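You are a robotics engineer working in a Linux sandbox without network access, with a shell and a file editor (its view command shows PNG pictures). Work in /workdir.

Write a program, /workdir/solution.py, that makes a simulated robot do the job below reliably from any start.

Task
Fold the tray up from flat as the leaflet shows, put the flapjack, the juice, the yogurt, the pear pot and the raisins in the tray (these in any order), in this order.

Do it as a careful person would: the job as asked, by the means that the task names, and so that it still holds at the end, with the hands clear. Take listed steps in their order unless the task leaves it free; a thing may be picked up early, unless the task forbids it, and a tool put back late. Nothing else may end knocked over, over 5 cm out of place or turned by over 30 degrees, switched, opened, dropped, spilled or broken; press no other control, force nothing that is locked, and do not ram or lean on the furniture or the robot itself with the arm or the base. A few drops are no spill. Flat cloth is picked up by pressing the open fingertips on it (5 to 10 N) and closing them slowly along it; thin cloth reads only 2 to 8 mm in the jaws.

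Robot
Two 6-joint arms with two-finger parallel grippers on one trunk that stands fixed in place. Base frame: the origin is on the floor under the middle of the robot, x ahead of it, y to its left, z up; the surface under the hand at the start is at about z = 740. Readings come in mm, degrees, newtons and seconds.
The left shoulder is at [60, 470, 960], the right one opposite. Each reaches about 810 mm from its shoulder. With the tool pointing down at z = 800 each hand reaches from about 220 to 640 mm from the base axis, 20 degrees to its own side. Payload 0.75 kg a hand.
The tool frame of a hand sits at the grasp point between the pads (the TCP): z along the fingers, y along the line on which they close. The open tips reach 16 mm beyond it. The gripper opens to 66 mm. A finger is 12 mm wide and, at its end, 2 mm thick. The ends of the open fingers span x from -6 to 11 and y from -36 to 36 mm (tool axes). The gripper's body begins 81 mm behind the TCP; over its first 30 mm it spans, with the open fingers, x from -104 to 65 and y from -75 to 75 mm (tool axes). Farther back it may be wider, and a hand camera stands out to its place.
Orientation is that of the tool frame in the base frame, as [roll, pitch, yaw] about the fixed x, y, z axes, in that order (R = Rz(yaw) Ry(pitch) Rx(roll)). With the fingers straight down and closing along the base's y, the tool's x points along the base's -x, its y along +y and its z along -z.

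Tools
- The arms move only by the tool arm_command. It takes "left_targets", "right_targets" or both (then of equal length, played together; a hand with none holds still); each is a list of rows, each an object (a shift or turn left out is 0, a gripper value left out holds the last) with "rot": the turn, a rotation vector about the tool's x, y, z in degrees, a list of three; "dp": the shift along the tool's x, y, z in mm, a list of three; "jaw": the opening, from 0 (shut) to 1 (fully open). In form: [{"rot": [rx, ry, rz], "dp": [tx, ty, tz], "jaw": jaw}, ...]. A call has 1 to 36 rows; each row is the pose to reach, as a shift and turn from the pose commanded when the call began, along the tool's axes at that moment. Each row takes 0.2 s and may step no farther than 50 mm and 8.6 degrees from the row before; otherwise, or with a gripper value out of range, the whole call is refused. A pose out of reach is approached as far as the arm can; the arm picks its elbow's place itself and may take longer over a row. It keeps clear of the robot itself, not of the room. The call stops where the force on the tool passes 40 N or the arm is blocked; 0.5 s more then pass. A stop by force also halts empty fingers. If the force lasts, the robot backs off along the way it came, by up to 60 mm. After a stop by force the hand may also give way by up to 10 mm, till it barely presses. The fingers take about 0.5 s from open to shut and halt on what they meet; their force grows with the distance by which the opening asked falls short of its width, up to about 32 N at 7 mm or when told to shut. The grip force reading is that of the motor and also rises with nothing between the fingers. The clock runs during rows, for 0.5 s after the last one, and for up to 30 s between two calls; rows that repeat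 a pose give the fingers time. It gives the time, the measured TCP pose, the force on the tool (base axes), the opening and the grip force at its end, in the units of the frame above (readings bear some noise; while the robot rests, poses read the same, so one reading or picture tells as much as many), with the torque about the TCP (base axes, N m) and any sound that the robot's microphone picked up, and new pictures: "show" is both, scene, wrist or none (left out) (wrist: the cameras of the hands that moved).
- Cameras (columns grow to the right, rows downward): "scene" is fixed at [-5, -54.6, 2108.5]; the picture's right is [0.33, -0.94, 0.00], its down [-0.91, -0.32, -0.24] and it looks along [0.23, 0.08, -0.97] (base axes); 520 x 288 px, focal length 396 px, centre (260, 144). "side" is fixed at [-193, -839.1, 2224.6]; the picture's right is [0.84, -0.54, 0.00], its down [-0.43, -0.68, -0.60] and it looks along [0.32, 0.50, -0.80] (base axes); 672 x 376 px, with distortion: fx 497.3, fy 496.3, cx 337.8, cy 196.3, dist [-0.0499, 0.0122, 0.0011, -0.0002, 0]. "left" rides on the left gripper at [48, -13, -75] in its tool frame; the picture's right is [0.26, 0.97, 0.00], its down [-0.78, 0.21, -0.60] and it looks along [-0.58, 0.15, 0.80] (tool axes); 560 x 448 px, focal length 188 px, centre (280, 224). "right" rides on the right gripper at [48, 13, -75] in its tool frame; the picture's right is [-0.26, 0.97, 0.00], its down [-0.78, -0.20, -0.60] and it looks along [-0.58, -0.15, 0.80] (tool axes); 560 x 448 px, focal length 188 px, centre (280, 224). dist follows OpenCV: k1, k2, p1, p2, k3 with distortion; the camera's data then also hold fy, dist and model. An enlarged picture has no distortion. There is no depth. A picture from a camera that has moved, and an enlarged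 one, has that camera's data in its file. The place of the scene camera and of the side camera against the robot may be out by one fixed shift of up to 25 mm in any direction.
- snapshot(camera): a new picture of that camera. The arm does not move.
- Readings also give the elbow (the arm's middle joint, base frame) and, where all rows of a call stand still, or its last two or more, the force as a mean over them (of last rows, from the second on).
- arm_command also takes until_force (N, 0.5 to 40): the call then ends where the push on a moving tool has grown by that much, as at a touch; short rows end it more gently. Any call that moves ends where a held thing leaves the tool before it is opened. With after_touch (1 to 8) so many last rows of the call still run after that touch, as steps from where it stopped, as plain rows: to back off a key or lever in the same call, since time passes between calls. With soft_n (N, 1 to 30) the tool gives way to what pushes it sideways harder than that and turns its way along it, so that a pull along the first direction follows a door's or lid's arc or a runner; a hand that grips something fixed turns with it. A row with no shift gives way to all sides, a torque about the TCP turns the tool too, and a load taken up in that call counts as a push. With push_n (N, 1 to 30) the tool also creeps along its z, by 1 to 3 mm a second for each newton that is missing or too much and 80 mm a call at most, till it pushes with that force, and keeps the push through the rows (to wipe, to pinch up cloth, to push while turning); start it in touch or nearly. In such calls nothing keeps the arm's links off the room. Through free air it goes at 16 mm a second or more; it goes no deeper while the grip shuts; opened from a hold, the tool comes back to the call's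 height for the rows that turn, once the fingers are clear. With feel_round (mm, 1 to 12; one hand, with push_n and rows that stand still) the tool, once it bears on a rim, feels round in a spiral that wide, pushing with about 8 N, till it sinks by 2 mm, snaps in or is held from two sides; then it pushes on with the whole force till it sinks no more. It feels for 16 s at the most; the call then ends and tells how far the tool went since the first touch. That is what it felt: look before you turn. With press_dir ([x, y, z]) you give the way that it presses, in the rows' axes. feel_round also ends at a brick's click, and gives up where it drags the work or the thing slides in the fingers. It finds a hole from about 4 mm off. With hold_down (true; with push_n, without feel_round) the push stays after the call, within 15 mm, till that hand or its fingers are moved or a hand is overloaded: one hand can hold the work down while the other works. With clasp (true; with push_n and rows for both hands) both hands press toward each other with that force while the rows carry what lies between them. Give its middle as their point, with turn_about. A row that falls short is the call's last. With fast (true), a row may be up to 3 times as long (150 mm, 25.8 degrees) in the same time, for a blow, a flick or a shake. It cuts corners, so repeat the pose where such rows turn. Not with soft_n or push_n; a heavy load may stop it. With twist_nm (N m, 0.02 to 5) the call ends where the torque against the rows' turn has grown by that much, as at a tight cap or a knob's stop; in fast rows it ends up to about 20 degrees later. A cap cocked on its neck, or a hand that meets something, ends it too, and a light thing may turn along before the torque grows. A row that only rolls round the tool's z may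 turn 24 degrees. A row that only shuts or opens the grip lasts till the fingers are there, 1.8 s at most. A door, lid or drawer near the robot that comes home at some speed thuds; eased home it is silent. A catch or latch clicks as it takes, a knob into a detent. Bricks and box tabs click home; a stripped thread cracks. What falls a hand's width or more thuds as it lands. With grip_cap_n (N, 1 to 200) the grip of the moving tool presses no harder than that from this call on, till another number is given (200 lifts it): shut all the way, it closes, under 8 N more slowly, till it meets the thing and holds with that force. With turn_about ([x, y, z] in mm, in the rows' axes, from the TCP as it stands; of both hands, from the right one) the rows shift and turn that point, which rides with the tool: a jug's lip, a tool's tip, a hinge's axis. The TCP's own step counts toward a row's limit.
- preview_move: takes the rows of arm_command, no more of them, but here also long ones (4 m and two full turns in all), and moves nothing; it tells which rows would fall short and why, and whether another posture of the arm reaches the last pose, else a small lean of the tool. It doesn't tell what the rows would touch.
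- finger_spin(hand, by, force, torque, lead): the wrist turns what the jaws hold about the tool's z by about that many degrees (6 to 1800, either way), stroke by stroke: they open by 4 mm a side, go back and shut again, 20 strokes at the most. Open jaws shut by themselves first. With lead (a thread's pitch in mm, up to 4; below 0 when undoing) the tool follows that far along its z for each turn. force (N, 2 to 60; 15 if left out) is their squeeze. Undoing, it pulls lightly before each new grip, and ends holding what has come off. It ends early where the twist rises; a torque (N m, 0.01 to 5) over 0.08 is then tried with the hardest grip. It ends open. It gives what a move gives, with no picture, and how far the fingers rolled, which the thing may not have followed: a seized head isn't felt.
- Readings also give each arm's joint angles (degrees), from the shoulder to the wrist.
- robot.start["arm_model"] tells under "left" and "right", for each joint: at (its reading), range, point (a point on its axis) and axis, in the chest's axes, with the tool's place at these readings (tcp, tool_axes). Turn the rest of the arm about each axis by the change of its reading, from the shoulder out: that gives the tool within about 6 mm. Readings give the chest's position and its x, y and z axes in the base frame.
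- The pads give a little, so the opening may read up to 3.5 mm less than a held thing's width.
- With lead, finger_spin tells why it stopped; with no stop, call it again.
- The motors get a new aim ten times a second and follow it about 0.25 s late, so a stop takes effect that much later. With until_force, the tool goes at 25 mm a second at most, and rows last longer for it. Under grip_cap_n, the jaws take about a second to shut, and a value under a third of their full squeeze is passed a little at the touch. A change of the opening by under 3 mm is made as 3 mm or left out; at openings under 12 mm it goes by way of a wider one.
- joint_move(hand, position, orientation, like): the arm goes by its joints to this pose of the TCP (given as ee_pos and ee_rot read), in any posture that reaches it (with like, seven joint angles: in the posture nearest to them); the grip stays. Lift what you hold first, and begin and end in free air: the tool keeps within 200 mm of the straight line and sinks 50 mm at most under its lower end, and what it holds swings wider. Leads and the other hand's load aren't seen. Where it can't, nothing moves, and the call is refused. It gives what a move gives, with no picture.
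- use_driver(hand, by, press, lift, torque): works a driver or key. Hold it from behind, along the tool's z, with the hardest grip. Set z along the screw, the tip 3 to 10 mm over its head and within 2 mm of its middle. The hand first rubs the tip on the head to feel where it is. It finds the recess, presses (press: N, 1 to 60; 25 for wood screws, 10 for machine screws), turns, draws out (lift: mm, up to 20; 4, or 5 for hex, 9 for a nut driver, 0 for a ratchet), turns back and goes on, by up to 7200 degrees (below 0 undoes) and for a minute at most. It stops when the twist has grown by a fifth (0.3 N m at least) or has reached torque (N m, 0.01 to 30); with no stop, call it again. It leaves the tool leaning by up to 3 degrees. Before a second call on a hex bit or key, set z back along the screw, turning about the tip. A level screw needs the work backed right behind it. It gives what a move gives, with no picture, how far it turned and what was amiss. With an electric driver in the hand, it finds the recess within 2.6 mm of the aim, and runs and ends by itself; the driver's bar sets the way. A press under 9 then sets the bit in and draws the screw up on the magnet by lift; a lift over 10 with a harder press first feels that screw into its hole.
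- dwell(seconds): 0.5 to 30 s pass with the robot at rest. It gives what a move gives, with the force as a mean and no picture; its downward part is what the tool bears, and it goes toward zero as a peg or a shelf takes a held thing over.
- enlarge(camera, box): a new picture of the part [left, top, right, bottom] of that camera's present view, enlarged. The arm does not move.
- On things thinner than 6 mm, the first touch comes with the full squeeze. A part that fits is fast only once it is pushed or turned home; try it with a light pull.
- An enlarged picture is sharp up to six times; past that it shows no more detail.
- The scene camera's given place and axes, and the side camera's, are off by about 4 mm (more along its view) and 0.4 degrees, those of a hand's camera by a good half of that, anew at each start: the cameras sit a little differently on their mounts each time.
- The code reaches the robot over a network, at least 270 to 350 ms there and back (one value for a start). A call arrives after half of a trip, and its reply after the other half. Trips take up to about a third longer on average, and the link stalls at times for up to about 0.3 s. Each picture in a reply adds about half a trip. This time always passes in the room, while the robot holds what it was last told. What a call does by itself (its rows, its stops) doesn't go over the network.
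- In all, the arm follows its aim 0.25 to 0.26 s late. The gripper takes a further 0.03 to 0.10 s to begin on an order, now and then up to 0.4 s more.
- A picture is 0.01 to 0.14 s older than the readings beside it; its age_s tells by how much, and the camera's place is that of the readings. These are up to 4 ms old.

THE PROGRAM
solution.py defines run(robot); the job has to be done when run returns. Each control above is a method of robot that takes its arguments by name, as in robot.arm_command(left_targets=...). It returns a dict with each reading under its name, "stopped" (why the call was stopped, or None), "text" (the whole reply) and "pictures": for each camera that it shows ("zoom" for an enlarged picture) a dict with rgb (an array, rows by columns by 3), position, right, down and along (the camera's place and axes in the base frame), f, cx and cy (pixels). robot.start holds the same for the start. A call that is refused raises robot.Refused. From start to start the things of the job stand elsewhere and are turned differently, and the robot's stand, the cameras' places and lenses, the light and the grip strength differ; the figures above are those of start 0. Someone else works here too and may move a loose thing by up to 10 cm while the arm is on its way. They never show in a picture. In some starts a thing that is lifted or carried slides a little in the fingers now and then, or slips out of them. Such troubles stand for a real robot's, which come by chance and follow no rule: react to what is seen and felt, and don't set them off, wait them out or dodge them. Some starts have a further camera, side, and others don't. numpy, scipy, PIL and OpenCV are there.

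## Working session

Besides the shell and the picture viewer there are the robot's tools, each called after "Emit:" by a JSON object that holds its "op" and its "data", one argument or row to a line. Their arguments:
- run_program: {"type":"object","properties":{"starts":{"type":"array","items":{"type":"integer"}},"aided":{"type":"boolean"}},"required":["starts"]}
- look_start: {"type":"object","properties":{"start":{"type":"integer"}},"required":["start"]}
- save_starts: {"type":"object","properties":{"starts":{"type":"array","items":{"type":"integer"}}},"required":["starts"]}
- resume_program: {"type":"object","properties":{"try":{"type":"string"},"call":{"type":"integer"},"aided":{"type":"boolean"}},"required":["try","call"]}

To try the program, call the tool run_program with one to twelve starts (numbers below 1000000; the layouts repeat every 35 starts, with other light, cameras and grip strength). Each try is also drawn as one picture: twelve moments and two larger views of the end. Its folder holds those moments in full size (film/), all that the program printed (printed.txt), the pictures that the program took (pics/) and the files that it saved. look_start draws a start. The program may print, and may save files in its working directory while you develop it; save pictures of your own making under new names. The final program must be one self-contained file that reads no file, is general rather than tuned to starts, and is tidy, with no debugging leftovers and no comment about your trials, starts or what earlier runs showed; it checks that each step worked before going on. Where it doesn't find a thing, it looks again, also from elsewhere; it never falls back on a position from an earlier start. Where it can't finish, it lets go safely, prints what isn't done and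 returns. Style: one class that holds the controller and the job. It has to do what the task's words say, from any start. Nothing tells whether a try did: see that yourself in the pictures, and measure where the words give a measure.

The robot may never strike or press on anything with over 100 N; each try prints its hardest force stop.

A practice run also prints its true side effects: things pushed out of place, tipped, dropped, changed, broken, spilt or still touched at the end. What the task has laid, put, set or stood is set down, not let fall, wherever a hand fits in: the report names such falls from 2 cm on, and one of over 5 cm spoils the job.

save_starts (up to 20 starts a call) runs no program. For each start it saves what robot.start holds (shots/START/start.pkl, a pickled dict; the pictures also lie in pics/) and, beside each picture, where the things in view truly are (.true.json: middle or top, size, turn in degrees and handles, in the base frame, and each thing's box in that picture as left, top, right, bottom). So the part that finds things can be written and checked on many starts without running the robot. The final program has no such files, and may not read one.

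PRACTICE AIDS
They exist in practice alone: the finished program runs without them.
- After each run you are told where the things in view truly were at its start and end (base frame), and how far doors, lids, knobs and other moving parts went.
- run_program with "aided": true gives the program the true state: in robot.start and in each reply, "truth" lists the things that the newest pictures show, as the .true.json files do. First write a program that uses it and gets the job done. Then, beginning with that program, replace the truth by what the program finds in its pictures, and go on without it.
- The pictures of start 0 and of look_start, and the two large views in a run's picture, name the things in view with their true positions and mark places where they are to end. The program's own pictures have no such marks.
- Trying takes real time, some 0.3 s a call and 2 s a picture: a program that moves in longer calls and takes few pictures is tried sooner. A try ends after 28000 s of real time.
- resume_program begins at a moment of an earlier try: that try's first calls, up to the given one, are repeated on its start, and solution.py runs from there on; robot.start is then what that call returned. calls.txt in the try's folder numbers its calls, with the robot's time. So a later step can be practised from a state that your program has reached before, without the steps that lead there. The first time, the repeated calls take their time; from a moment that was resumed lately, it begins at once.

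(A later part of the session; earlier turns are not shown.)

```bash
cd /workdir && ls && ls dev && wc -l src/*.py && cat mk.sh && cat src/a_head.py src/b_shapes.py
```

```text
data
dev
geo.py
last.sh
mk.sh
pics
runs
shots
solution.py
src
start0
sum.sh
tools_truth.py
v
all.py
c1.py
c2.py
col.py
crop.py
cview.py
e1.py
e10.py
e11.py
e12.py
e13.py
e14.py
e15.py
e16.py
e17.py
e18.py
e19.py
e2.py
e20.py
e3.py
e4.py
e5.py
e6.py
e7.py
e8.py
e9.py
f1.py
f2.py
f3.py
f4.py
f5.py
fake.py
foodeval.py
fview.py
g1.py
g2.py
g3.py
g4.py
h1.py
h2.py
hooks.py
i0.py
i1.py
i2.py
k1.py
k2.py
k3.py
kin.py
lib0.py
lib1.py
lib2.py
m1.py
mont.py
plansweep.py
plot.py
pnp0.py
rect.py
replay.py
src_bak_047
src_bak_054
src_bak_058
src_bak_072
sub.py
sweep.py
t1.py
t2.py
t3.py
t4.py
t5.py
t6.py
t7.py
t8.py
t9.py
  181 src/a_head.py
  323 src/b_shapes.py
  182 src/c_motion.py
  188 src/d_look.py
  317 src/e_fold.py
  247 src/f_foods.py
  135 src/g_job.py
 1573 total
#!/bin/bash
cd /workdir
if [ "$1" = final ]; then cat src/*.py > solution.py; else cat src/*.py dev/hooks.py dev/$1.py > solution.py; fi
python3 -c "import ast;ast.parse(open('solution.py').read())"
"""Folds the roll-end tray up from its flat blank and packs the five foods into it.

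Lengths are in mm, angles in degrees, forces in N. The tray frame has its origin on the table
under the middle of the tray's floor, X along the tray to the robot's right and Y away from it.
"""
from collections import Counter
from contextlib import contextmanager
from functools import lru_cache
from itertools import product
from types import SimpleNamespace

import cv2
import numpy as np
from scipy.ndimage import grey_closing, map_coordinates
from scipy.optimize import least_squares
from scipy.spatial.transform import Rotation

TABLE = 740.0
UP = np.array([0.0, 0.0, 1.0])
SIDE = {"right": 1, "left": -1}
OTHER = {"right": "left", "left": "right"}

# The blank: an ear's outline, and the end flap's panels with their length and half widths.
EAR = [(0, 2.7), (69, 2.7), (72.5, 6.5), (72.5, 35), (48, 47.2), (0, 51.3)]
FLAP = [("outer", 53.2, 77.8, 77.8), ("top", 6.7, 73.7, 73.7), ("inner", 51.4, 73.7, 71.0)]

# The angles at which a side (wall, ear) and an end (outer wall, top, inner wall) may come to rest.
SIDE_STATES = [(0, 0), (0, 18), (0, 38), (22, 14), (45, 0), (65, -15), (86, -45), (86, -15), (86, 8), (86, 30), (86, 84)]
END_STATES = [(0, 0, 0), (0, 16, 5), (0, 30, 15), (0, 40, 40), (25, 20, 10), (50, 16, 8), (50, 45, 35), (55, 45, 70), (90, 90, 90)]

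# The way of the fingertip that rolls an inner wall in: X, height, the tool's lean and its opening.
ROLL = [(99, 80, 50, 54), (83, 73, 48, 54), (75, 56, 33, 52), (72, 42, 20, 49), (74, 30, 11, 45), (81, 19, 3, 37), (88, 11, 0, 30)]

# The foods, lowest first: hue (middle, half range) and least tint, size, height at which they are
# held, grip force and the turns by which they can topple; the round ones with (radius, height) profiles.
FOODS = {
    "flapjack": SimpleNamespace(hue=(122, 24), tint=0.22, size=(80, 36, 22), grip=17, squeeze=4,
                                falls=[(90, 0, 0)], profile=None),
    "pear pot": SimpleNamespace(hue=(-110, 22), tint=0.45, size=(56, 56, 48), grip=42, squeeze=7,
                                falls=[(80, 0, 0), (180, 0, 0)], profile=[[(19, 0), (28, 48)]]),
    "raisins": SimpleNamespace(hue=(50, 22), tint=0.28, size=(52, 24, 72), grip=58, squeeze=6,
                               falls=[(90, 0, 0), (0, 90, 0)], profile=None),
    "yogurt": SimpleNamespace(hue=(0, 25), tint=0.25, size=(42, 42, 86), grip=47, squeeze=7,
                              falls=[(90, 0, 0)], profile=[[(20, 0), (21, 48), (12, 74)], [(15, 75), (15, 86)]]),
    "juice": SimpleNamespace(hue=(-60, 18), tint=0.7, size=(48, 38, 105), grip=88, squeeze=8,
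                             falls=[(90, 0, 0), (0, 90, 0)], profile=None),
}
# Ways to hold a food: the jaws' play, the fingertips' place behind and beside the usual one, and the cost.
HOLDS = [(24, 0, 0, 0), (12, 8, 0, 30), (12, 8, 11, 55), (12, 8, -11, 55), (10, 6, 19, 85), (10, 6, -19, 85)]

# The chroma of white, counted from the table's.
WHITE = np.array([0.05, 0.18])

# The room that the hands need for folding, as (low, high) corners in the tray frame.
WORK_ROOM = [((-262, -200, 0), (262, 200, 200)), ((-380, -30, 30), (380, 30, 200)), ((-380, -70, 100), (380, 110, 200))]
WALLS = [((-114, s * 77 - 2, 0), (114, s * 77 + 2, 57)) for s in (1, -1)] + \
        [((s * 110 - 5, -79, 0), (s * 110 + 5, 79, 57)) for s in (1, -1)]
PLATE = ((-100, -660, TABLE), (172, 660, 835))
LEAFLET_LEAN = 30

# The arms: joint ranges, stiffness (N m per degree), and the lag that friction and weight cause.
RANGE = np.array([[-175, 175], [-104, 70], [2, 178], [-175, 175], [-105, 126], [-175, 175]], float)
STIFFNESS = np.array([3.5, 4.6, 4.0, 0.7, 0.65, 0.6])
LAG = np.array([0.18, 1.03, 0.48, 0.15, 0.3, 0.15])
SAG = np.array([0.0, 1.0, 0.3, 0.0, 0.0, 0.0])
LEAST_TURN = np.array([0.08, 0.08, 0.1, 0.2, 0.2, 0.4])
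OPENING = 66.0
TIPS = np.array([2.5, 0.0, 16.0])
SIGHT = np.array([-0.15, 0.0, 0.99])
SAFE_HEIGHT = 160


class Setback(Exception):
    """A step did not work out."""


def sin(a):
    return np.sin(np.radians(a))


def cos(a):
    return np.cos(np.radians(a))


def tan(a):
    return np.tan(np.radians(a))


def bearing(v):
    return float(np.degrees(np.arctan2(v[1], v[0])))


def wrap(a, period=360.0):
    return (a + period / 2) % period - period / 2


def unit(v):
    return np.asarray(v, float) / np.linalg.norm(v)


def turn(vector):
    return Rotation.from_rotvec(vector, degrees=True).as_matrix()


def turn_vector(R):
    return Rotation.from_matrix(R).as_rotvec(degrees=True)


def about_y(a):
    return np.array([[cos(a), 0, sin(a)], [0, 1, 0], [-sin(a), 0, cos(a)]])


def about_z(a):
    return np.array([[cos(a), -sin(a), 0], [sin(a), cos(a), 0], [0, 0, 1]])


def axes(z, x):
    """The tool orientation with the fingers along z and the camera's side toward x."""
    z = unit(z)
    x = unit(np.asarray(x, float) - z * np.dot(x, z))
    return np.column_stack([x, np.cross(z, x), z])


def orientations(leans):
    """The tool pointing down, or leaning every way by these angles, at every roll; each with its lean."""
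    return [(lean, axes([tan(lean) * cos(heading), tan(lean) * sin(heading), -1], [cos(roll), sin(roll), 0]))
            for lean, heading in [(0, 0)] + [(lean, heading) for lean in leans for heading in range(0, 360, 45)]
            for roll in range(0, 360, 30)]


def forward(hand, q):
    """TCP position and orientation at joint angles q."""
    s = SIDE[hand]
    R = about_z(s * q[0]) @ about_y(q[1])
    p = np.array([60.0, -470.0 * s, 960.0]) + R @ [59.6, 0, 300]
    R = R @ about_y(q[2])
    p = p + 300 * R[:, 2]
    R = R @ about_z(s * q[3]) @ about_y(q[4]) @ about_z(s * q[5])
    return p + 200 * R[:, 2], R


def inverse(hand, p, R):
    """Joint angles, elbow up, for a TCP pose; None where the arm is too short."""
    s = SIDE[hand]
    wrist = p - 200 * R[:, 2] - [60.0, -470.0 * s, 960.0]
    upper, lower, reach = np.hypot(59.6, 300), 300.0, np.linalg.norm(wrist)
    if not 60 < reach < upper + lower:
        return None
    q1 = bearing(wrist)
    slope = bearing((wrist[2], np.hypot(wrist[0], wrist[1])))
    shoulder = np.degrees(np.arccos((upper**2 + reach**2 - lower**2) / (2 * upper * reach)))
    elbow = np.degrees(np.arccos((lower**2 + reach**2 - upper**2) / (2 * lower * reach)))
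    q2 = slope - shoulder - bearing((300, 59.6))
    q3 = slope + elbow - q2
    M = (about_z(q1) @ about_y(q2 + q3)).T @ R
    q5 = np.degrees(np.arccos(np.clip(M[2, 2], -1, 1)))
    return np.array([s * q1, q2, q3, s * bearing(M[:, 2]), q5, s * bearing((-M[2, 0], M[2, 1]))])


def jacobian(hand, q):
    """TCP shift (m) and turn (rad) for one radian of each joint."""
    p, R = forward(hand, q)
    moved = [forward(hand, q + 0.01 * step) for step in np.eye(6)]
    return np.array([np.r_[(a - p) / 1000 / np.radians(0.01), turn_vector(A @ R.T) / 0.01] for a, A in moved]).T


def digging(hand, tip, R, direction):
    """How much of the friction on fingertips that slide this way the soft arm turns into more pressure."""
    J = jacobian(hand, inverse(hand, tip - R @ TIPS, R))[:3]
    give = (J / STIFFNESS) @ J.T
    return max(give[2] @ unit(direction) / give[2, 2], 0)


def rest_place(hand):
    return np.array([340, -440 * SIDE[hand], TABLE + 250])


def goal(tip=None, R=None, jaw=None, push=None):
    """A waypoint: place of the steered point, orientation, opening, force. None keeps the last."""
    return tip, R, jaw, push

# ---------------------------------------------------------------- shapes, as lists of convex parts


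def slab(origin, u, v, corners):
    """A piece of card whose corners are given along the unit vectors u and v."""
    face = origin + np.array(corners, float) @ [u, v]
    normal = 1.4 * np.cross(u, v)
    return np.vstack([face + normal, face - normal])


def tray_shape(folds):
    """The tray's panels for these crease angles; a crease that is not named lies flat."""
    X, Y, base = np.eye(3)[0], np.eye(3)[1], 1.4 * UP
    parts = [slab(base, X, Y, [(x, y) for x in (-113.2, 113.2) for y in (-76.5, 76.5)])]
    for s in (1, -1):
        a = folds.get(("wall", s), 0)
        foot, up, inward = base + 76.5 * s * Y, s * cos(a) * Y + sin(a) * UP, cos(a) * UP - s * sin(a) * Y
        parts.append(slab(foot, X, up, [(x, y) for x in (-110, 110) for y in (0, 53.3)]))
        for hand, e in SIDE.items():
            a = folds.get(("ear", hand, s), 0)
            parts.append(slab(foot + 110 * e * X, e * cos(a) * X + sin(a) * inward, up, EAR))
    for hand, e in SIDE.items():
        foot, a = base + 113.2 * e * X, 0
        for crease, length, near, far in FLAP:
            a += folds.get((crease, hand), 0)
            along = e * cos(a) * X + sin(a) * UP
            parts.append(slab(foot, along, Y, [(0, -near), (0, near), (length, far), (length, -far)]))
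            foot = foot + length * along
    return parts


def box(low, high):
    return np.array([[x, y, z] for x in (low[0], high[0]) for y in (low[1], high[1]) for z in (low[2], high[2])], float)


def edge_points(corners, spacing):
    """Points along the edges of a box."""
    return np.vstack([np.linspace(corners[i], corners[j], 2 + int(np.linalg.norm(corners[j] - corners[i]) / spacing))
                      for i in range(8) for j in range(i) if i ^ j in (1, 2, 4)])


def food_shape(name):
    """The upright food about its middle."""
    food = FOODS[name]
    half = np.array(food.size) / 2
    if food.profile:
        return [np.array([[r * cos(a), r * sin(a), z - half[2]] for r, z in part for a in range(0, 360, 18)])
                for part in food.profile]
    return [np.vstack([box(bevel - half, half - bevel) for bevel in 2.5 * (1 - np.eye(3))])]


def food_points(name):
    """Points over the surface of the upright food, about its middle."""
    half = np.array(FOODS[name].size) / 2
    return np.vstack(food_shape(name)) if FOODS[name].profile else edge_points(box(-half, half), 10)


def upright(food):
    return food.R[2, 2] > 0.9


def placed(parts, x, y, yaw):
    return [part @ about_z(yaw).T + [x, y, TABLE] for part in parts]


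def block(low, high, position=np.zeros(3), R=np.eye(3), radius=0.0):
    """An obstacle: a box in the given frame, its edges along z rounded."""
    low, high = np.array(low, float), np.array(high, float)
    return position + R @ (low + high) / 2, R, (high - low) / 2 - [radius, radius, 0], radius


def distance(points, blocks):
    least = np.inf
    for centre, R, half, radius in blocks:
        beyond = np.maximum(np.abs((points - centre) @ R) - half, 0)
        least = min(least, np.hypot(np.maximum(np.hypot(beyond[:, 0], beyond[:, 1]) - radius, 0), beyond[:, 2]).min())
    return least


# ---------------------------------------------------------------- pictures


def chroma_and_light(rgb):
    log = np.log(cv2.GaussianBlur(rgb.astype(np.float32), (0, 0), 0.6) + 6)
    return log[..., ::2] - log[..., 1:2], log.mean(2)


def table_chroma(picture):
    """The green table's chroma as this camera renders it: the least red of what lies in the table's place."""
    chroma, light = chroma_and_light(picture["rgb"])
    pixels = project(camera_of(picture), np.array([[x, y, TABLE] for x in range(210, 600, 10) for y in range(-550, 550, 10)]))
    samples = np.column_stack([sample(chroma[..., i], pixels) for i in (0, 1)])[sample(light, pixels) > 4.2]
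    return np.median(samples[samples[:, 0] < np.percentile(samples[:, 0], 30)], axis=0)


def colours(rgb, table):
    """Per-pixel masks of the table, the card and the foods, given the table's chroma roughly."""
    chroma, light = chroma_and_light(rgb)
    lit = (light[::3, ::3] > 4.2) & (light[::3, ::3] < 5.4)
    samples, level = chroma[::3, ::3][lit], 4.95
    for radius in (0.1, 0.08, 0.06, 0.06):
        near = np.linalg.norm(samples - table, axis=1) < radius
        if near.sum() > 200:
            table, level = np.median(samples[near], axis=0), np.median(light[::3, ::3][lit][near])
    chroma, light = chroma - table, light - level
    red, blue = np.moveaxis(chroma - WHITE, 2, 0)
    overexposed = (rgb[..., 0] > 240) & (blue < -0.55)
    red = np.where(overexposed, np.maximum(red, -0.5 * blue), red)
    tint, hue = np.hypot(red, blue), np.degrees(np.arctan2(blue, red))
    brown, cold = chroma @ [1, 0.33], chroma[..., 1]
    masks = {"table": np.clip((0.2 - np.hypot(1.1 * brown, 0.8 * cold)) / 0.13, 0, 1) * (light > -1.5),
             "tray": (brown > 0.12) & (cold < 0.18 - 0.6 * brown) & (light > -1.5)}
    for name, food in FOODS.items():
        off = np.abs(wrap(hue - food.hue[0])) - food.hue[1]
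        sure = cv2.medianBlur(np.uint8((off < 0) & (tint > food.tint) & (light > -1.7)), 3)
        masks[name] = np.maximum(sure, 0.5 * ((off < 8) | (tint < 0.25)) * (light > -0.7) * (masks["table"] < 0.3))
    return {name: mask.astype(np.float32) for name, mask in masks.items()}


def disc(diameter):
    return cv2.getStructuringElement(cv2.MORPH_ELLIPSE, (diameter, diameter))


def single_out(view, name, tray):
    """The view with the food's pale and shiny parts added to it, and with all but other foods counted as table."""
    card = view.masks["tray"] * cv2.dilate(fill(view.open.shape, [project(view, part) for part in tray]), disc(9))
    sure = np.uint8(view.masks[name] > 0.7)
    others = cv2.dilate(np.uint8(np.max([view.masks[other] for other in FOODS if other != name], 0) > 0.7), disc(5))
    others = cv2.morphologyEx(others, cv2.MORPH_CLOSE, disc(9))
    beside = cv2.distanceTransform(1 - sure, cv2.DIST_L2, 5) < max(15, 0.5 * np.sqrt(sure.sum()))
    likely = (view.masks[name] > 0.3) & (card == 0) & (others == 0) & beside
    body = cv2.morphologyEx(sure | likely, cv2.MORPH_CLOSE, disc(9)).astype(np.float32)
    ground = np.max([view.masks["table"], card, 0.7 * view.open * (1 - others)], 0)
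    return SimpleNamespace(**{**vars(view), "masks": {name: body, "table": ground * (1 - body)}})


def camera_of(picture):
    return SimpleNamespace(position=np.array(picture["position"]), f=picture["f"], centre=np.array([picture["cx"], picture["cy"]]) - 0.5,
                           axes=np.column_stack([picture["right"], picture["down"], picture["along"]]))


def project(view, points):
    """Pixel places of points, which must lie in front of the camera."""
    local = (points - view.position) @ view.axes
    return view.centre + view.f * local[..., :2] / np.maximum(local[..., 2:], 8)


def sample(image, pixels):
    return map_coordinates(image, [pixels[..., 1], pixels[..., 0]], order=1)


def paint(image, pixels, value):
    cv2.fillConvexPoly(image, cv2.convexHull((np.clip(pixels, -2e4, 2e4) * 16).astype(np.int32)), value, shift=4)


def fill(size, outlines):
    """The mask covered by the convex hulls of these pixel sets."""
    mask = np.zeros(size, np.uint8)
    for pixels in outlines:
        paint(mask, pixels, 1)
    return mask


def agreement(view, name, parts):
    """By how many pixels the thing's own colour outweighs the table's inside its silhouette."""
    evidence = view.masks[name] - view.masks["table"]
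    return cv2.sumElems(cv2.bitwise_and(evidence, evidence, mask=fill(evidence.shape, [project(view, p) for p in parts])))[0]


def unevenness(view, parts):
    """How much the card's brightness varies within the panels as they would be seen; a true panel is evenly lit."""
    labels = np.zeros(view.open.shape, np.uint8)
    order = sorted(parts, key=lambda part: (part[:, 2].max() > TABLE + 20, -np.linalg.norm(part.mean(0) - view.position)))
    for label, part in enumerate(order, 1):
        paint(labels, project(view, part), label)
    labels = labels.flat[view.card]
    return np.sum(view.shades ** 2) - np.sum(np.bincount(labels, view.shades) ** 2 / np.maximum(np.bincount(labels), 1))


def climb(score, x, steps):
    """Steps the numbers up and down for as long as their score rises."""
    moves, best = np.diag(steps)[steps > 0], score(x)
    for scale in (1, 1, 1, 0.5, 0.5, 0.25):
        for move in scale * np.vstack([moves, -moves]):
            while (tried := score(x + move)) > best:
                x, best = x + move, tried
    return x


def search(view, name, shape, middle, radius, yaws, cell):
    """Slides a shape's silhouette over the table; gives its best pose and how well that matches (up to 1)."""
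    def shadow(part):
        return view.position[:2] + (part - view.position)[:, :2] * ((view.position[2] - TABLE) / (view.position[2] - part[:, 2:]))
    shadows = [[(shadow(part) - middle) / cell for part in placed(shape, *middle, yaw)] for yaw in yaws]
    corners = np.vstack([np.vstack(parts) for parts in shadows])
    low, high, steps = np.floor(corners.min(0)) - 7, np.ceil(corners.max(0)) + 7, int(radius / cell)
    grid = np.stack(np.meshgrid(*(np.arange(a - steps, b + steps + 1) for a, b in zip(low, high))), -1) * cell + middle
    evidence = sample(view.masks[name] - view.masks["table"], project(view, np.dstack([grid, np.full(grid.shape[:2], TABLE)])))
    best = (-1, None)
    for yaw, parts in zip(yaws, shadows):
        inside = fill((high - low + 1).astype(int)[::-1], [part - low for part in parts])
        around = cv2.dilate(inside, np.ones((13, 13), np.uint8)) - inside
        template = (inside / inside.sum() - around / around.sum()).astype(np.float32) / 2
        _, score, _, at = cv2.minMaxLoc(cv2.matchTemplate(evidence, template, cv2.TM_CCORR))
        if score > best[0]:
            best = (score, np.r_[middle + (np.array(at) - steps) * cell, yaw])
    return best[1], best[0]


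def match_outline(view, name, parts, reach):
    """Pairs points of the silhouette with the nearest place where the thing's colour ends on the table."""
    pixels = [project(view, part) for part in parts]
    size = view.masks[name].shape
    first, second, share, normals, offset = [], [], [], [], 0
    for uv in pixels:
        hull = cv2.convexHull(uv.astype(np.float32), returnPoints=False)[:, 0]
        for a, b in zip(hull, np.roll(hull, -1)):
            side = uv[b] - uv[a]
            n = min(int(np.linalg.norm(side) / 4) + 1, 150)
            first += [offset + a] * n
            second += [offset + b] * n
            share += list((np.arange(n) + 0.5) / n)
            normals += [np.array([side[1], -side[0]]) / (np.linalg.norm(side) + 1e-9)] * n
        offset += len(uv)
    first, second, share, normals = np.array(first), np.array(second), np.array(share)[:, None], np.array(normals)
    vertices = np.vstack(parts)
    uv = project(view, vertices[first] * (1 - share) + vertices[second] * share)
    keep = (sample(view.open, uv) > 0.5) & (sample(fill(size, pixels), uv + 2 * normals) == 0)
    along = np.arange(-reach - 4, reach + 4.1, 0.5)
    lines = uv[keep, None] + along[:, None] * normals[keep, None]
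    inside, outside = sample(view.masks[name], lines), sample(view.masks["table"], lines)
    at = np.arange(8, len(along) - 8)
    step = outside[:, at + 2] - outside[:, at - 2]
    clean = np.minimum(np.maximum(inside[:, at - 4], inside[:, at - 8]), np.minimum(outside[:, at + 4], outside[:, at + 8]))
    score = (clean > 0.6) * step * np.exp(-(along[at] / reach) ** 2 / 2)
    best, found = at[score.argmax(1)], score.max(1) > 0.25
    window = np.take_along_axis(outside, best[:, None] + np.arange(-4, 5), 1)
    shift = along[best] + 2.25 - 0.5 * np.minimum(window / (window[:, -1:] + 1e-6), 1).sum(1)
    first, second, share, normals, uv = (a[keep][found] for a in (first, second, share, normals, uv))
    return SimpleNamespace(first=first, second=second, share=share, normals=normals,
                           pixels=uv + shift[found, None] * normals, sought=int(keep.sum()))


def misses(view, parts, pairs):
    """How far, in pixels, the silhouette's points lie outside the edges they are paired with."""
    vertices = np.vstack(parts)
    uv = project(view, vertices[pairs.first] * (1 - pairs.share) + vertices[pairs.second] * pairs.share)
    return np.sum((uv - pairs.pixels) * pairs.normals, 1)


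def adjust(scene, pairs, x, start, spread, tolerance):
    """The numbers near `start` for which the views and parts made by `scene` fit their pairs, and the misses."""
    def residuals(y):
        return np.concatenate([misses(*seen, paired) + y[-1] for seen, paired in zip(scene(y[:-1]), pairs)]
                              + [(y[:-1] - start) / spread, 3 * y[-1:]])
    result = least_squares(residuals, np.r_[x, 0], loss="cauchy", f_scale=tolerance, x_scale=np.r_[spread, 1], max_nfev=15)
    return result.x[:-1], np.abs(result.fun[:-len(result.x)])


def fit(name, scene, start, spread, reaches, guess=None):
    """Pairs and adjusts in turn; gives the numbers, the pairs and the share of the visible outline that matches."""
    x = start if guess is None else guess
    for reach in reaches:
        pairs = [match_outline(view, name, parts, reach) for view, parts in scene(x)]
        x, errors = adjust(scene, pairs, x, start, spread, max(0.7, reach / 5))
    return x, pairs, np.sum(errors < 1.5) / max(sum(paired.sought for paired in pairs), 20)


def on_level(view, pixel, z):
    """The point at height z that this pixel shows, and the sine of the angle at which it is looked down on."""
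    ray = unit(view.axes @ np.r_[(pixel - view.centre) / view.f, 1])
    return view.position + ray * (z - view.position[2]) / min(ray[2], -0.01), -ray[2]


def sightings(view, name, tray):
    """Where the food could be, judging by the patches of its colour: each with a score up to 1."""
    view, food, found = single_out(view, name, tray), FOODS[name], []
    _, _, stats, middles = cv2.connectedComponentsWithStats(np.uint8(view.masks[name]))
    for area, middle in sorted(zip(stats[1:, 4], middles[1:]), key=lambda patch: -patch[0])[:4]:
        point, steepness = on_level(view, middle, TABLE + food.size[2] / 2)
        if area < 40 or steepness < 0.4 or not (150 < point[0] < 830 and abs(point[1]) < 780):
            continue
        for tilt in [np.eye(3)] + [turn(axis) for axis in food.falls]:
            shape = [part @ tilt.T for part in food_shape(name)]
            height = -np.vstack(shape)[:, 2].min()
            shape = [part + height * UP for part in shape]
            yaws = [0] if food.profile and abs(tilt[2, 2]) > 0.9 else range(0, 360 if food.profile else 180, 12)
            rough, score = search(view, name, shape, point[:2], 45, yaws, 2)
            if score > 0.4:
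                pose, _, quality = fit(name, lambda x: [(view, placed(shape, *x))], rough, np.array([8, 8, 10]), (5, 3))
                found.append(SimpleNamespace(position=np.r_[pose[:2], TABLE + height], R=about_z(pose[2]) @ tilt,
                                             score=(score + quality) / 2, range=np.linalg.norm(point - view.position) / steepness))
    return found


def shows(view, name, food, share=0.2):
    """Whether the food's colour fills this share of the place where it should appear."""
    inside = fill(view.open.shape, [project(view, food.position + part @ food.R.T) for part in food_shape(name)]) * view.open
    return np.sum(inside * (view.masks[name] > 0.7)) > max(share * inside.sum(), 60)


def moved_camera(view, position, axes):
    return SimpleNamespace(**{**vars(view), "position": position, "axes": axes})


def finger(side, opening):
    """The corners of one finger in the tool frame."""
    return np.array([[2.5 + x * half, side * (opening / 2 + y * thick), z] for x in (-1, 1) for y in (0, 1)
                     for z, half, thick in ((16, 6, 2), (-36, 21, 25), (-62, 22, 32))])


@lru_cache(None)
def hand_points(hand, opening):
    """Points over the surface of the gripper, in the tool frame."""
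    blocks = [box((-20, -76, -100), (20, 76, -75)), box((-25, -30, -200), (25, 30, -100)),
              box((-104, -22, -150), (-60, 22, -105)), box((40, 0, -100), (65, 26 * SIDE[hand], -72))]
    points = [edge_points(corners, 20) for corners in blocks]
    for side in (1, -1):
        for edge in finger(side, opening).reshape(4, 3, 3):
            points += [np.linspace(edge[0], edge[1], 10), np.linspace(edge[1], edge[2], 3)]
    return np.unique(np.vstack(points), axis=0)
```

```bash
cd /workdir && cat src/c_motion.py src/d_look.py
```

```text
class TrayPacker:
    def __init__(self, robot):
        self.robot = robot
        self.reply = robot.start
        self.arms = {}
        for hand in SIDE:
            camera, (p, R) = camera_of(robot.start["pictures"][hand]), self.read_pose(hand)
            self.arms[hand] = SimpleNamespace(
                offsets=np.zeros(6), mount_error=np.zeros(6), bias=-SAG, point=TIPS, jaw=self.reply[hand + "_grip_width"],
                mount=R.T @ (camera.position - p), mount_axes=R.T @ camera.axes)
            self.resync(hand)
        self.chroma = {camera: table_chroma(robot.start["pictures"][camera]) for camera in ("scene", *SIDE)}
        self.clicks = 0
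        self.tray = SimpleNamespace(centre=None, yaw=None, folds={}, locked=set())
        self.foods = {}
        self.tried = Counter()
        self.packed = set()
        self.trouble = None

    @contextmanager
    def attempt(self):
        """Lets a step fail without ending the job, and keeps the reason."""
        try:
            yield
        except (Setback, self.robot.Refused) as setback:
            print("SETBACK", setback)
            self.trouble = str(setback)

    # ---------------------------------------------------------------- moving the arms

    def call(self, control, **arguments):
        """Works one of the robot's controls, keeps its readings and counts the clicks that it has heard."""
        self.reply = control(**arguments)
        self.clicks += self.reply["text"].count("click")

    def read_pose(self, hand):
        return (np.array(self.reply[hand + "_ee_pos"], float),
                Rotation.from_euler("xyz", self.reply[hand + "_ee_rot"], degrees=True).as_matrix())

    def read_joints(self, hand):
        q = inverse(hand, *self.read_pose(hand))
        return np.delete(self.reply[hand + "_joint angles"], 2) if q is None else q

    def true_pose(self, hand):
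        return forward(hand, self.read_joints(hand) + self.arms[hand].offsets)

    def tip(self, hand):
        """Where the steered point of the hand is."""
        p, R = self.true_pose(hand)
        return p + R @ self.arms[hand].point

    def resync(self, hand, commanded=None):
        arm = self.arms[hand]
        arm.commanded = commanded or self.read_pose(hand)
        arm.aim = self.true_pose(hand)
        arm.joints = self.read_joints(hand)
        arm.heading = np.zeros(6)
        arm.push = np.zeros(3)

    def solve(self, hand, p, R, margin=2.0):
        """The joint readings at which the TCP truly has this pose; None where out of range."""
        q = inverse(hand, p, R)
        if q is None:
            return None
        q = q - self.arms[hand].offsets
        return q if np.all(q > RANGE[:, 0] + margin) and np.all(q < RANGE[:, 1] - margin) else None

    def jump(self, hand, tip, R):
        """Joint move through free air, which also settles what pose is commanded."""
        q = self.solve(hand, tip - R @ TIPS, R)
        if q is None:
            raise Setback(f"the {hand} hand cannot reach {np.round(tip)}")
        p, R = forward(hand, q)
        self.call(self.robot.joint_move, hand=hand, position=p.tolist(), like=np.insert(q, 2, 0.0).tolist(),
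                  orientation=Rotation.from_matrix(R).as_euler("xyz", degrees=True).tolist())
        self.resync(hand, None if self.reply["stopped"] else (p, R))
        if self.reply["stopped"]:
            raise Setback(f"the {hand} arm was stopped: {self.reply['stopped']}")

    def trace(self, hand, goals, step, angle):
        """Cuts the way through the goals into rows of TCP pose, opening and force."""
        arm = self.arms[hand]
        now = (arm.aim[0] + arm.aim[1] @ arm.point, arm.aim[1], arm.jaw, arm.push)
        rows = []
        for wanted in goals:
            then = [old if new is None else np.asarray(new, float) for old, new in zip(now, wanted)]
            spin = turn_vector(then[1] @ now[1].T)
            n = int(np.ceil(max(np.linalg.norm(then[0] - now[0]) / step, np.linalg.norm(spin) / angle,
                                np.linalg.norm(then[3] - now[3]) / 5, 1) - 1e-6))
            for u in np.arange(1, n + 1) / n:
                tip, jaw, push = (now[i] + u * (then[i] - now[i]) for i in (0, 2, 3))
                R = turn(u * spin) @ now[1]
                rows.append((tip - R @ arm.point, R, float(jaw), push))
            now = then
        return rows

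    def lead(self, hand, rows, free):
        """The poses to command so that the soft, sticky joints follow the rows with their force."""
        arm = self.arms[hand]
        joints, heading = self.read_joints(hand) if free else arm.joints, arm.heading
        commands = []
        for p, R, jaw, push in rows:
            q = self.solve(hand, p, R)
            if q is None:
                raise Setback(f"the {hand} hand cannot reach {np.round(p)}")
            if push.any():
                q = q + jacobian(hand, q).T @ np.r_[push, np.cross(R @ arm.point, push) / 1000] / STIFFNESS
            change = q - joints
            turning = (change * heading > 0) | (np.abs(change) > LEAST_TURN)
            heading, joints = np.where(turning, np.sign(change), heading), np.where(turning, q, joints)
            commands.append((*forward(hand, joints + arm.bias + LAG * heading), jaw))
        return commands, joints, heading

    def send(self, commands, **options):
        """Plays the commanded poses of one or both hands in rows and calls of the allowed size."""
        last = {hand: (*self.arms[hand].commanded, self.arms[hand].jaw) for hand in commands}
        rows = []
        for i in range(max(map(len, commands.values()))):
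            ahead = {hand: poses[min(i, len(poses) - 1)] for hand, poses in commands.items()}
            spins = {hand: turn_vector(ahead[hand][1] @ last[hand][1].T) for hand in ahead}
            n = int(np.ceil(max(max(np.linalg.norm(ahead[hand][0] - last[hand][0]) / 48,
                                    np.linalg.norm(spins[hand]) / 8.4, 1) for hand in ahead)))
            for u in np.arange(1, n + 1) / n:
                rows.append({hand: (p + u * (ahead[hand][0] - p), turn(u * spins[hand]) @ R,
                                    jaw + u * (ahead[hand][2] - jaw)) for hand, (p, R, jaw) in last.items()})
            last = ahead
        for first in range(0, len(rows), 36):
            batch, targets = rows[first:first + 36], {}
            for hand in commands:
                p0, R0 = self.arms[hand].commanded
                targets[hand + "_targets"] = [
                    {"dp": (R0.T @ (p - p0)).tolist(), "rot": turn_vector(R0.T @ R).tolist(),
                     "jaw": float(np.clip(jaw / OPENING, 0, 1))} for p, R, jaw in (row[hand] for row in batch)]
            self.call(self.robot.arm_command, **targets, **options)
            for hand in commands:
                self.arms[hand].commanded, self.arms[hand].jaw = batch[-1][hand][:2], batch[-1][hand][2]
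            if self.reply["stopped"] or "out of reach" in self.reply["text"]:
                return False
        return True

    def move_together(self, goals, free=False, step=30.0, angle=6.0, **options):
        """Moves hands through their goals. In free air the miss at the end trims later moves."""
        rows = {hand: self.trace(hand, way, step, angle) for hand, way in goals.items()}
        plans = {hand: self.lead(hand, rows[hand], free) for hand in rows}
        if not self.send({hand: plan[0] for hand, plan in plans.items()}, **options):
            for hand in SIDE if self.reply["stopped"] else rows:
                self.resync(hand)
            raise Setback(f"a move ended early: {self.reply['stopped'] or 'out of reach'}")
        for hand, (_, joints, heading) in plans.items():
            arm = self.arms[hand]
            arm.aim, arm.push, arm.joints, arm.heading = rows[hand][-1][:2], rows[hand][-1][3], joints, heading
            if free:
                arm.joints = self.read_joints(hand)
                arm.bias = arm.bias + 0.5 * np.clip(joints - arm.joints, -1, 1) * (heading != 0)

    def move(self, hand, *goals, **options):
        self.move_together({hand: goals}, **options)

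    def steer(self, hand, R=None, toward=None, opening=OPENING):
        """Makes goals refer to the fingertip on the side `toward`, else to the point between the tips."""
        self.arms[hand].point = TIPS if R is None else TIPS + [0, np.sign(R[:, 1] @ toward) * opening / 2, 0]

    def aimed(self, hand):
        arm = self.arms[hand]
        return arm.aim[0] + arm.aim[1] @ arm.point

    def grip(self, hand, opening, force=200):
        """Moves only the fingers and gives the width at which they come to rest."""
        self.arms[hand].jaw = opening
        for _ in range(3):
            self.call(self.robot.arm_command, **{hand + "_targets": [{"jaw": opening / OPENING}] * 3}, grip_cap_n=force)
            if self.reply["stopped"]:
                for each in SIDE:
                    self.resync(each)
            if opening or self.reply[hand + "_finger_force"] > 0.85 * force:
                break
        return self.reply[hand + "_grip_width"]

    def wait(self, seconds):
        self.call(self.robot.dwell, seconds=seconds)


    # ---------------------------------------------------------------- looking

    def look(self, camera):
        """A new view: the camera's place and what each pixel shows, the hand's own fingers left out."""
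        picture = self.robot.snapshot(camera=camera)["pictures"][camera]
        masks = colours(picture["rgb"], self.chroma[camera])
        view = SimpleNamespace(**vars(camera_of(picture)), camera=camera, masks=masks, open=np.ones_like(masks["table"]))
        if camera not in SIDE:
            return view
        arm = self.arms[camera]
        own = moved_camera(view, arm.mount, arm.mount_axes)
        fingers = fill(view.open.shape, [project(own, finger(side, arm.jaw)) for side in (1, -1)])
        fingers[int(view.centre[1] + 0.65 * view.f):] = 1
        view.open -= cv2.dilate(fingers, np.ones((17, 17), np.uint8))
        view.masks = {name: mask * view.open for name, mask in masks.items()}
        view.card = np.flatnonzero(cv2.erode(view.masks["tray"], disc(3)))
        view.shades = chroma_and_light(picture["rgb"])[1].flat[view.card].astype(float)
        R = view.axes @ arm.mount_axes.T
        joints = inverse(camera, view.position - R @ arm.mount, R)
        view.joints = self.read_joints(camera) if joints is None else joints
        return self.corrected(view, arm.offsets, arm.mount_error)

    def corrected(self, view, offsets, mount_error):
        arm = self.arms[view.camera]
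        p, R = forward(view.camera, view.joints + offsets)
        return moved_camera(view, p + R @ (arm.mount + mount_error[:3]), R @ turn(mount_error[3:]) @ arm.mount_axes)

    def viewpoints(self, hand, target, distances):
        """Safe, reachable poses (tip, orientation, joints, lean) that put the target in clear view."""
        arm, body, found = self.arms[hand], hand_points(hand, OPENING)[::3], []
        for lean, R in orientations((15, 30, 45)):
            for away in distances:
                p = target - R @ (arm.mount + away * SIGHT)
                q, points = self.solve(hand, p, R, margin=10), p + body @ R.T
                if (q is not None and q[4] > 15 and points[:, 2].min() > TABLE + SAFE_HEIGHT
                        and 150 < points[:, 0].min() and points[:, 0].max() < 620):
                    found.append(SimpleNamespace(tip=p + R @ TIPS, R=R, joints=q, lean=lean))
        return found

    def look_at(self, hand, target, distance, variant=0):
        """Takes a steep view of the target from a handy pose; each variant is from another side."""
        poses = self.viewpoints(hand, target, (distance, distance + 60))
        if not poses:
            raise Setback(f"the {hand} hand cannot look at {np.round(target)}")
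        now = self.read_joints(hand)
        poses.sort(key=lambda pose: pose.lean + 0.15 * np.abs(pose.joints - now).max() + 0.05 * pose.tip[2]
                   + 40 * min(variant, 1) * (pose.R[:, 0] @ self.true_pose(hand)[1][:, 0]))
        self.jump(hand, poses[0].tip, poses[0].R)
        return self.look(hand)

    def rest(self, hand):
        """Takes the open hand up and to its own side, out of the other's way."""
        self.rise(hand)
        self.jump(hand, rest_place(hand), axes(-UP, [-1, 0, 0]))

    def spot_blank(self):
        """The rough pose of the flat blank, from the fixed camera or else from a hand's."""
        middle = np.array([400.0, -50.0])
        for camera in ("scene", "right", "left"):
            view = self.look(camera) if camera == "scene" else self.look_at(camera, np.r_[middle, TABLE], 420)
            pose, score = search(view, "tray", tray_shape({}), middle, 330, range(-180, 0, 4), 6)
            if camera in SIDE:
                self.rest(camera)
            if score > 0.3:
                return pose
        raise Setback("the flat tray is not in sight")

    def varied_views(self, hand, target):
        """Views of the target from postures that differ as much as can be."""
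        poses = self.viewpoints(hand, target, (290, 360))
        joints = np.array([option.joints * [2, 2, 2, 1, 2, 0.7] for option in poses])
        chosen = [int(np.argmin([option.lean for option in poses]))]
        while len(chosen) < 8:
            chosen.append(int(np.linalg.norm(joints[:, None] - joints[chosen], axis=2).min(1).argmax()))
        views = []
        for i in sorted(chosen, key=lambda i: joints[i, 5]):
            self.jump(hand, poses[i].tip, poses[i].R)
            views.append(self.look(hand))
        self.rest(hand)
        return views

    def reconcile(self, views, pose):
        """Finds the joints' and cameras' errors and the blank's pose with which its views agree.

        Gives the share of the outline that then matches, for the worse hand.
        """
        blank = tray_shape({})

        def scene(x):
            parts, errors = placed(blank, *x[24:]), dict(zip(SIDE, x[:24].reshape(2, 2, 6)))
            return [(self.corrected(view, *errors[view.camera]), parts) for view in views]
        start = np.r_[np.zeros(24), pose]
        spread = np.r_[np.tile(np.repeat([0.5, 1, 0.8, 0.08], 3), 2), 50, 50, 10]
        rough = climb(lambda y: sum(agreement(view, "tray", parts) for view, parts in scene(y)),
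                      start, np.r_[np.tile(np.repeat([0, 2, 0, 0], 3), 2), 10, 10, 2])
        x, pairs, _ = fit("tray", scene, start, spread, (16, 8, 4, 3), rough)
        for hand, (offsets, mount_error) in zip(SIDE, x[:24].reshape(2, 2, 6)):
            arm = self.arms[hand]
            arm.offsets, arm.mount_error = offsets, mount_error
            self.resync(hand, arm.commanded)
        self.set_tray(x[24:])
        return min(np.mean([len(paired.share) / (paired.sought + 1) for view, paired in zip(views, pairs) if view.camera == hand])
                   for hand in SIDE)

    def calibrate(self):
        """Calibrates both arms on the flat blank, and gives the views taken of it."""
        for shift in (0, 40, -40):
            pose = self.spot_blank()
            target = np.array([max(pose[0], 330), pose[1] + shift, TABLE])
            views = [view for hand in SIDE for view in self.varied_views(hand, target)]
            if self.reconcile(views, pose) > 0.45:
                return [self.corrected(view, self.arms[view.camera].offsets, self.arms[view.camera].mount_error) for view in views]
        raise Setback("the hands' views of the flat tray do not agree")

    def set_tray(self, pose):
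        self.tray.centre, self.tray.yaw = np.r_[pose[:2], TABLE], wrap(pose[2] + 90, 180) - 90

    def tray_pose(self):
        return np.r_[self.tray.centre[:2], self.tray.yaw]

    def tray_parts(self):
        return placed(tray_shape(self.tray.folds), *self.tray_pose())

    def from_tray(self, point):
        return (point - self.tray.centre) @ about_z(self.tray.yaw)

    def in_tray(self, point):
        return bool(np.all(np.abs(self.from_tray(point)[:2]) < (105, 75)))

    def follow_tray(self, view):
        """Measures the folded tray's pose anew, and moves what it holds with it; tells whether it was seen."""
        shape, old = tray_shape(self.tray.folds), self.tray_pose()
        starts = [old, search(view, "tray", shape, old[:2], 130, old[2] + np.arange(-45, 46, 5), 5)[0]]
        fits = [fit("tray", lambda x: [(view, placed(shape, *x))], start, np.array([10, 10, 3]), (14, 8, 4, 3)) for start in starts]
        stays, strays = (agreement(view, "tray", placed(shape, *pose)) for pose, _, _ in fits)
        pose, pairs, quality = fits[int(strays > 1.03 * stays)]
        print("FOLLOW", view.camera, old, [(x[0], round(x[2], 2), len(x[1][0].share)) for x in fits], round(stays), round(strays))
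        if quality < 0.35 or len(pairs[0].share) < 40:
            return False
        held = [(food, self.from_tray(food.position)) for food in self.foods.values() if self.in_tray(food.position)]
        self.tray.centre, self.tray.yaw = np.r_[pose[:2], TABLE], pose[2]
        for food, slot in held:
            food.position, food.R = self.spot("right", *slot), about_z(pose[2] - old[2]) @ food.R
        return True

    def map_table(self, views):
        """Notes where most views show bare table, and how far back it is open along each line of y."""
        cells = np.dstack([*np.meshgrid(np.arange(0, 900, 5), np.arange(-800, 800, 5)), np.full((320, 180), TABLE)])
        votes = sum(sample((view.masks["table"] > 0.7) - 0.4 * view.open, project(view, cells))
                    * ((cells - view.position) @ view.axes[:, 2] > 50) for view in views)
        bare = cv2.morphologyEx(np.uint8(votes > 0.7), cv2.MORPH_OPEN, disc(3))
        room = 5 * cv2.distanceTransform(bare, cv2.DIST_L2, 5)
        self.bare = cells[::4, ::4][room[::4, ::4] > 45]
        self.back = np.c_[np.maximum(grey_closing((cells[..., 0] * bare).max(1), 41), 520), cells[:, 0, 1]][::2]

    def over_table(self, point):
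        return cv2.pointPolygonTest(cv2.convexHull(np.float32(self.bare[:, :2])), tuple(point[:2]), True) > -30

    def recognise(self, name, views):
        """Takes the food's pose from the best sighting in these views; tells whether there was a good one."""
        found = [seen for view in views for seen in sightings(view, name, self.tray_parts()) if seen.score > 0.65]
        if found:
            self.foods[name] = max(found, key=lambda seen: seen.score - seen.range / 3000 + 0.08 * upright(seen))
        return bool(found)

    def survey(self, names, views=(), least=0):
        """Looks over the table, from at least so many places, until these foods are found."""
        missing = [name for name in names if not self.recognise(name, views)]
        views = list(views)
        stations = [(hand, np.array([x, -y * SIDE[hand], TABLE]), variant) for variant in (0, 1)
                    for pair in (((430, 300), (430, 540)), ((280, 400), (280, 120)), ((560, 330), (520, 60)))
                    for hand in SIDE for x, y in pair]
        for i, (hand, target, variant) in enumerate(stations):
            if i >= least and not missing:
                break
            self.use(hand)
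            views.append(self.look_at(hand, target, 340, variant))
            missing = [name for name in missing if not self.recognise(name, views[-1:])]
        for name in missing:
            self.foods.pop(name, None)
        return views

    def use(self, hand):
        """Gets one hand up into free air and sends the other to rest."""
        self.rise(hand)
        if np.linalg.norm(self.tip(OTHER[hand]) - rest_place(OTHER[hand])) > 40:
            self.rest(OTHER[hand])
```

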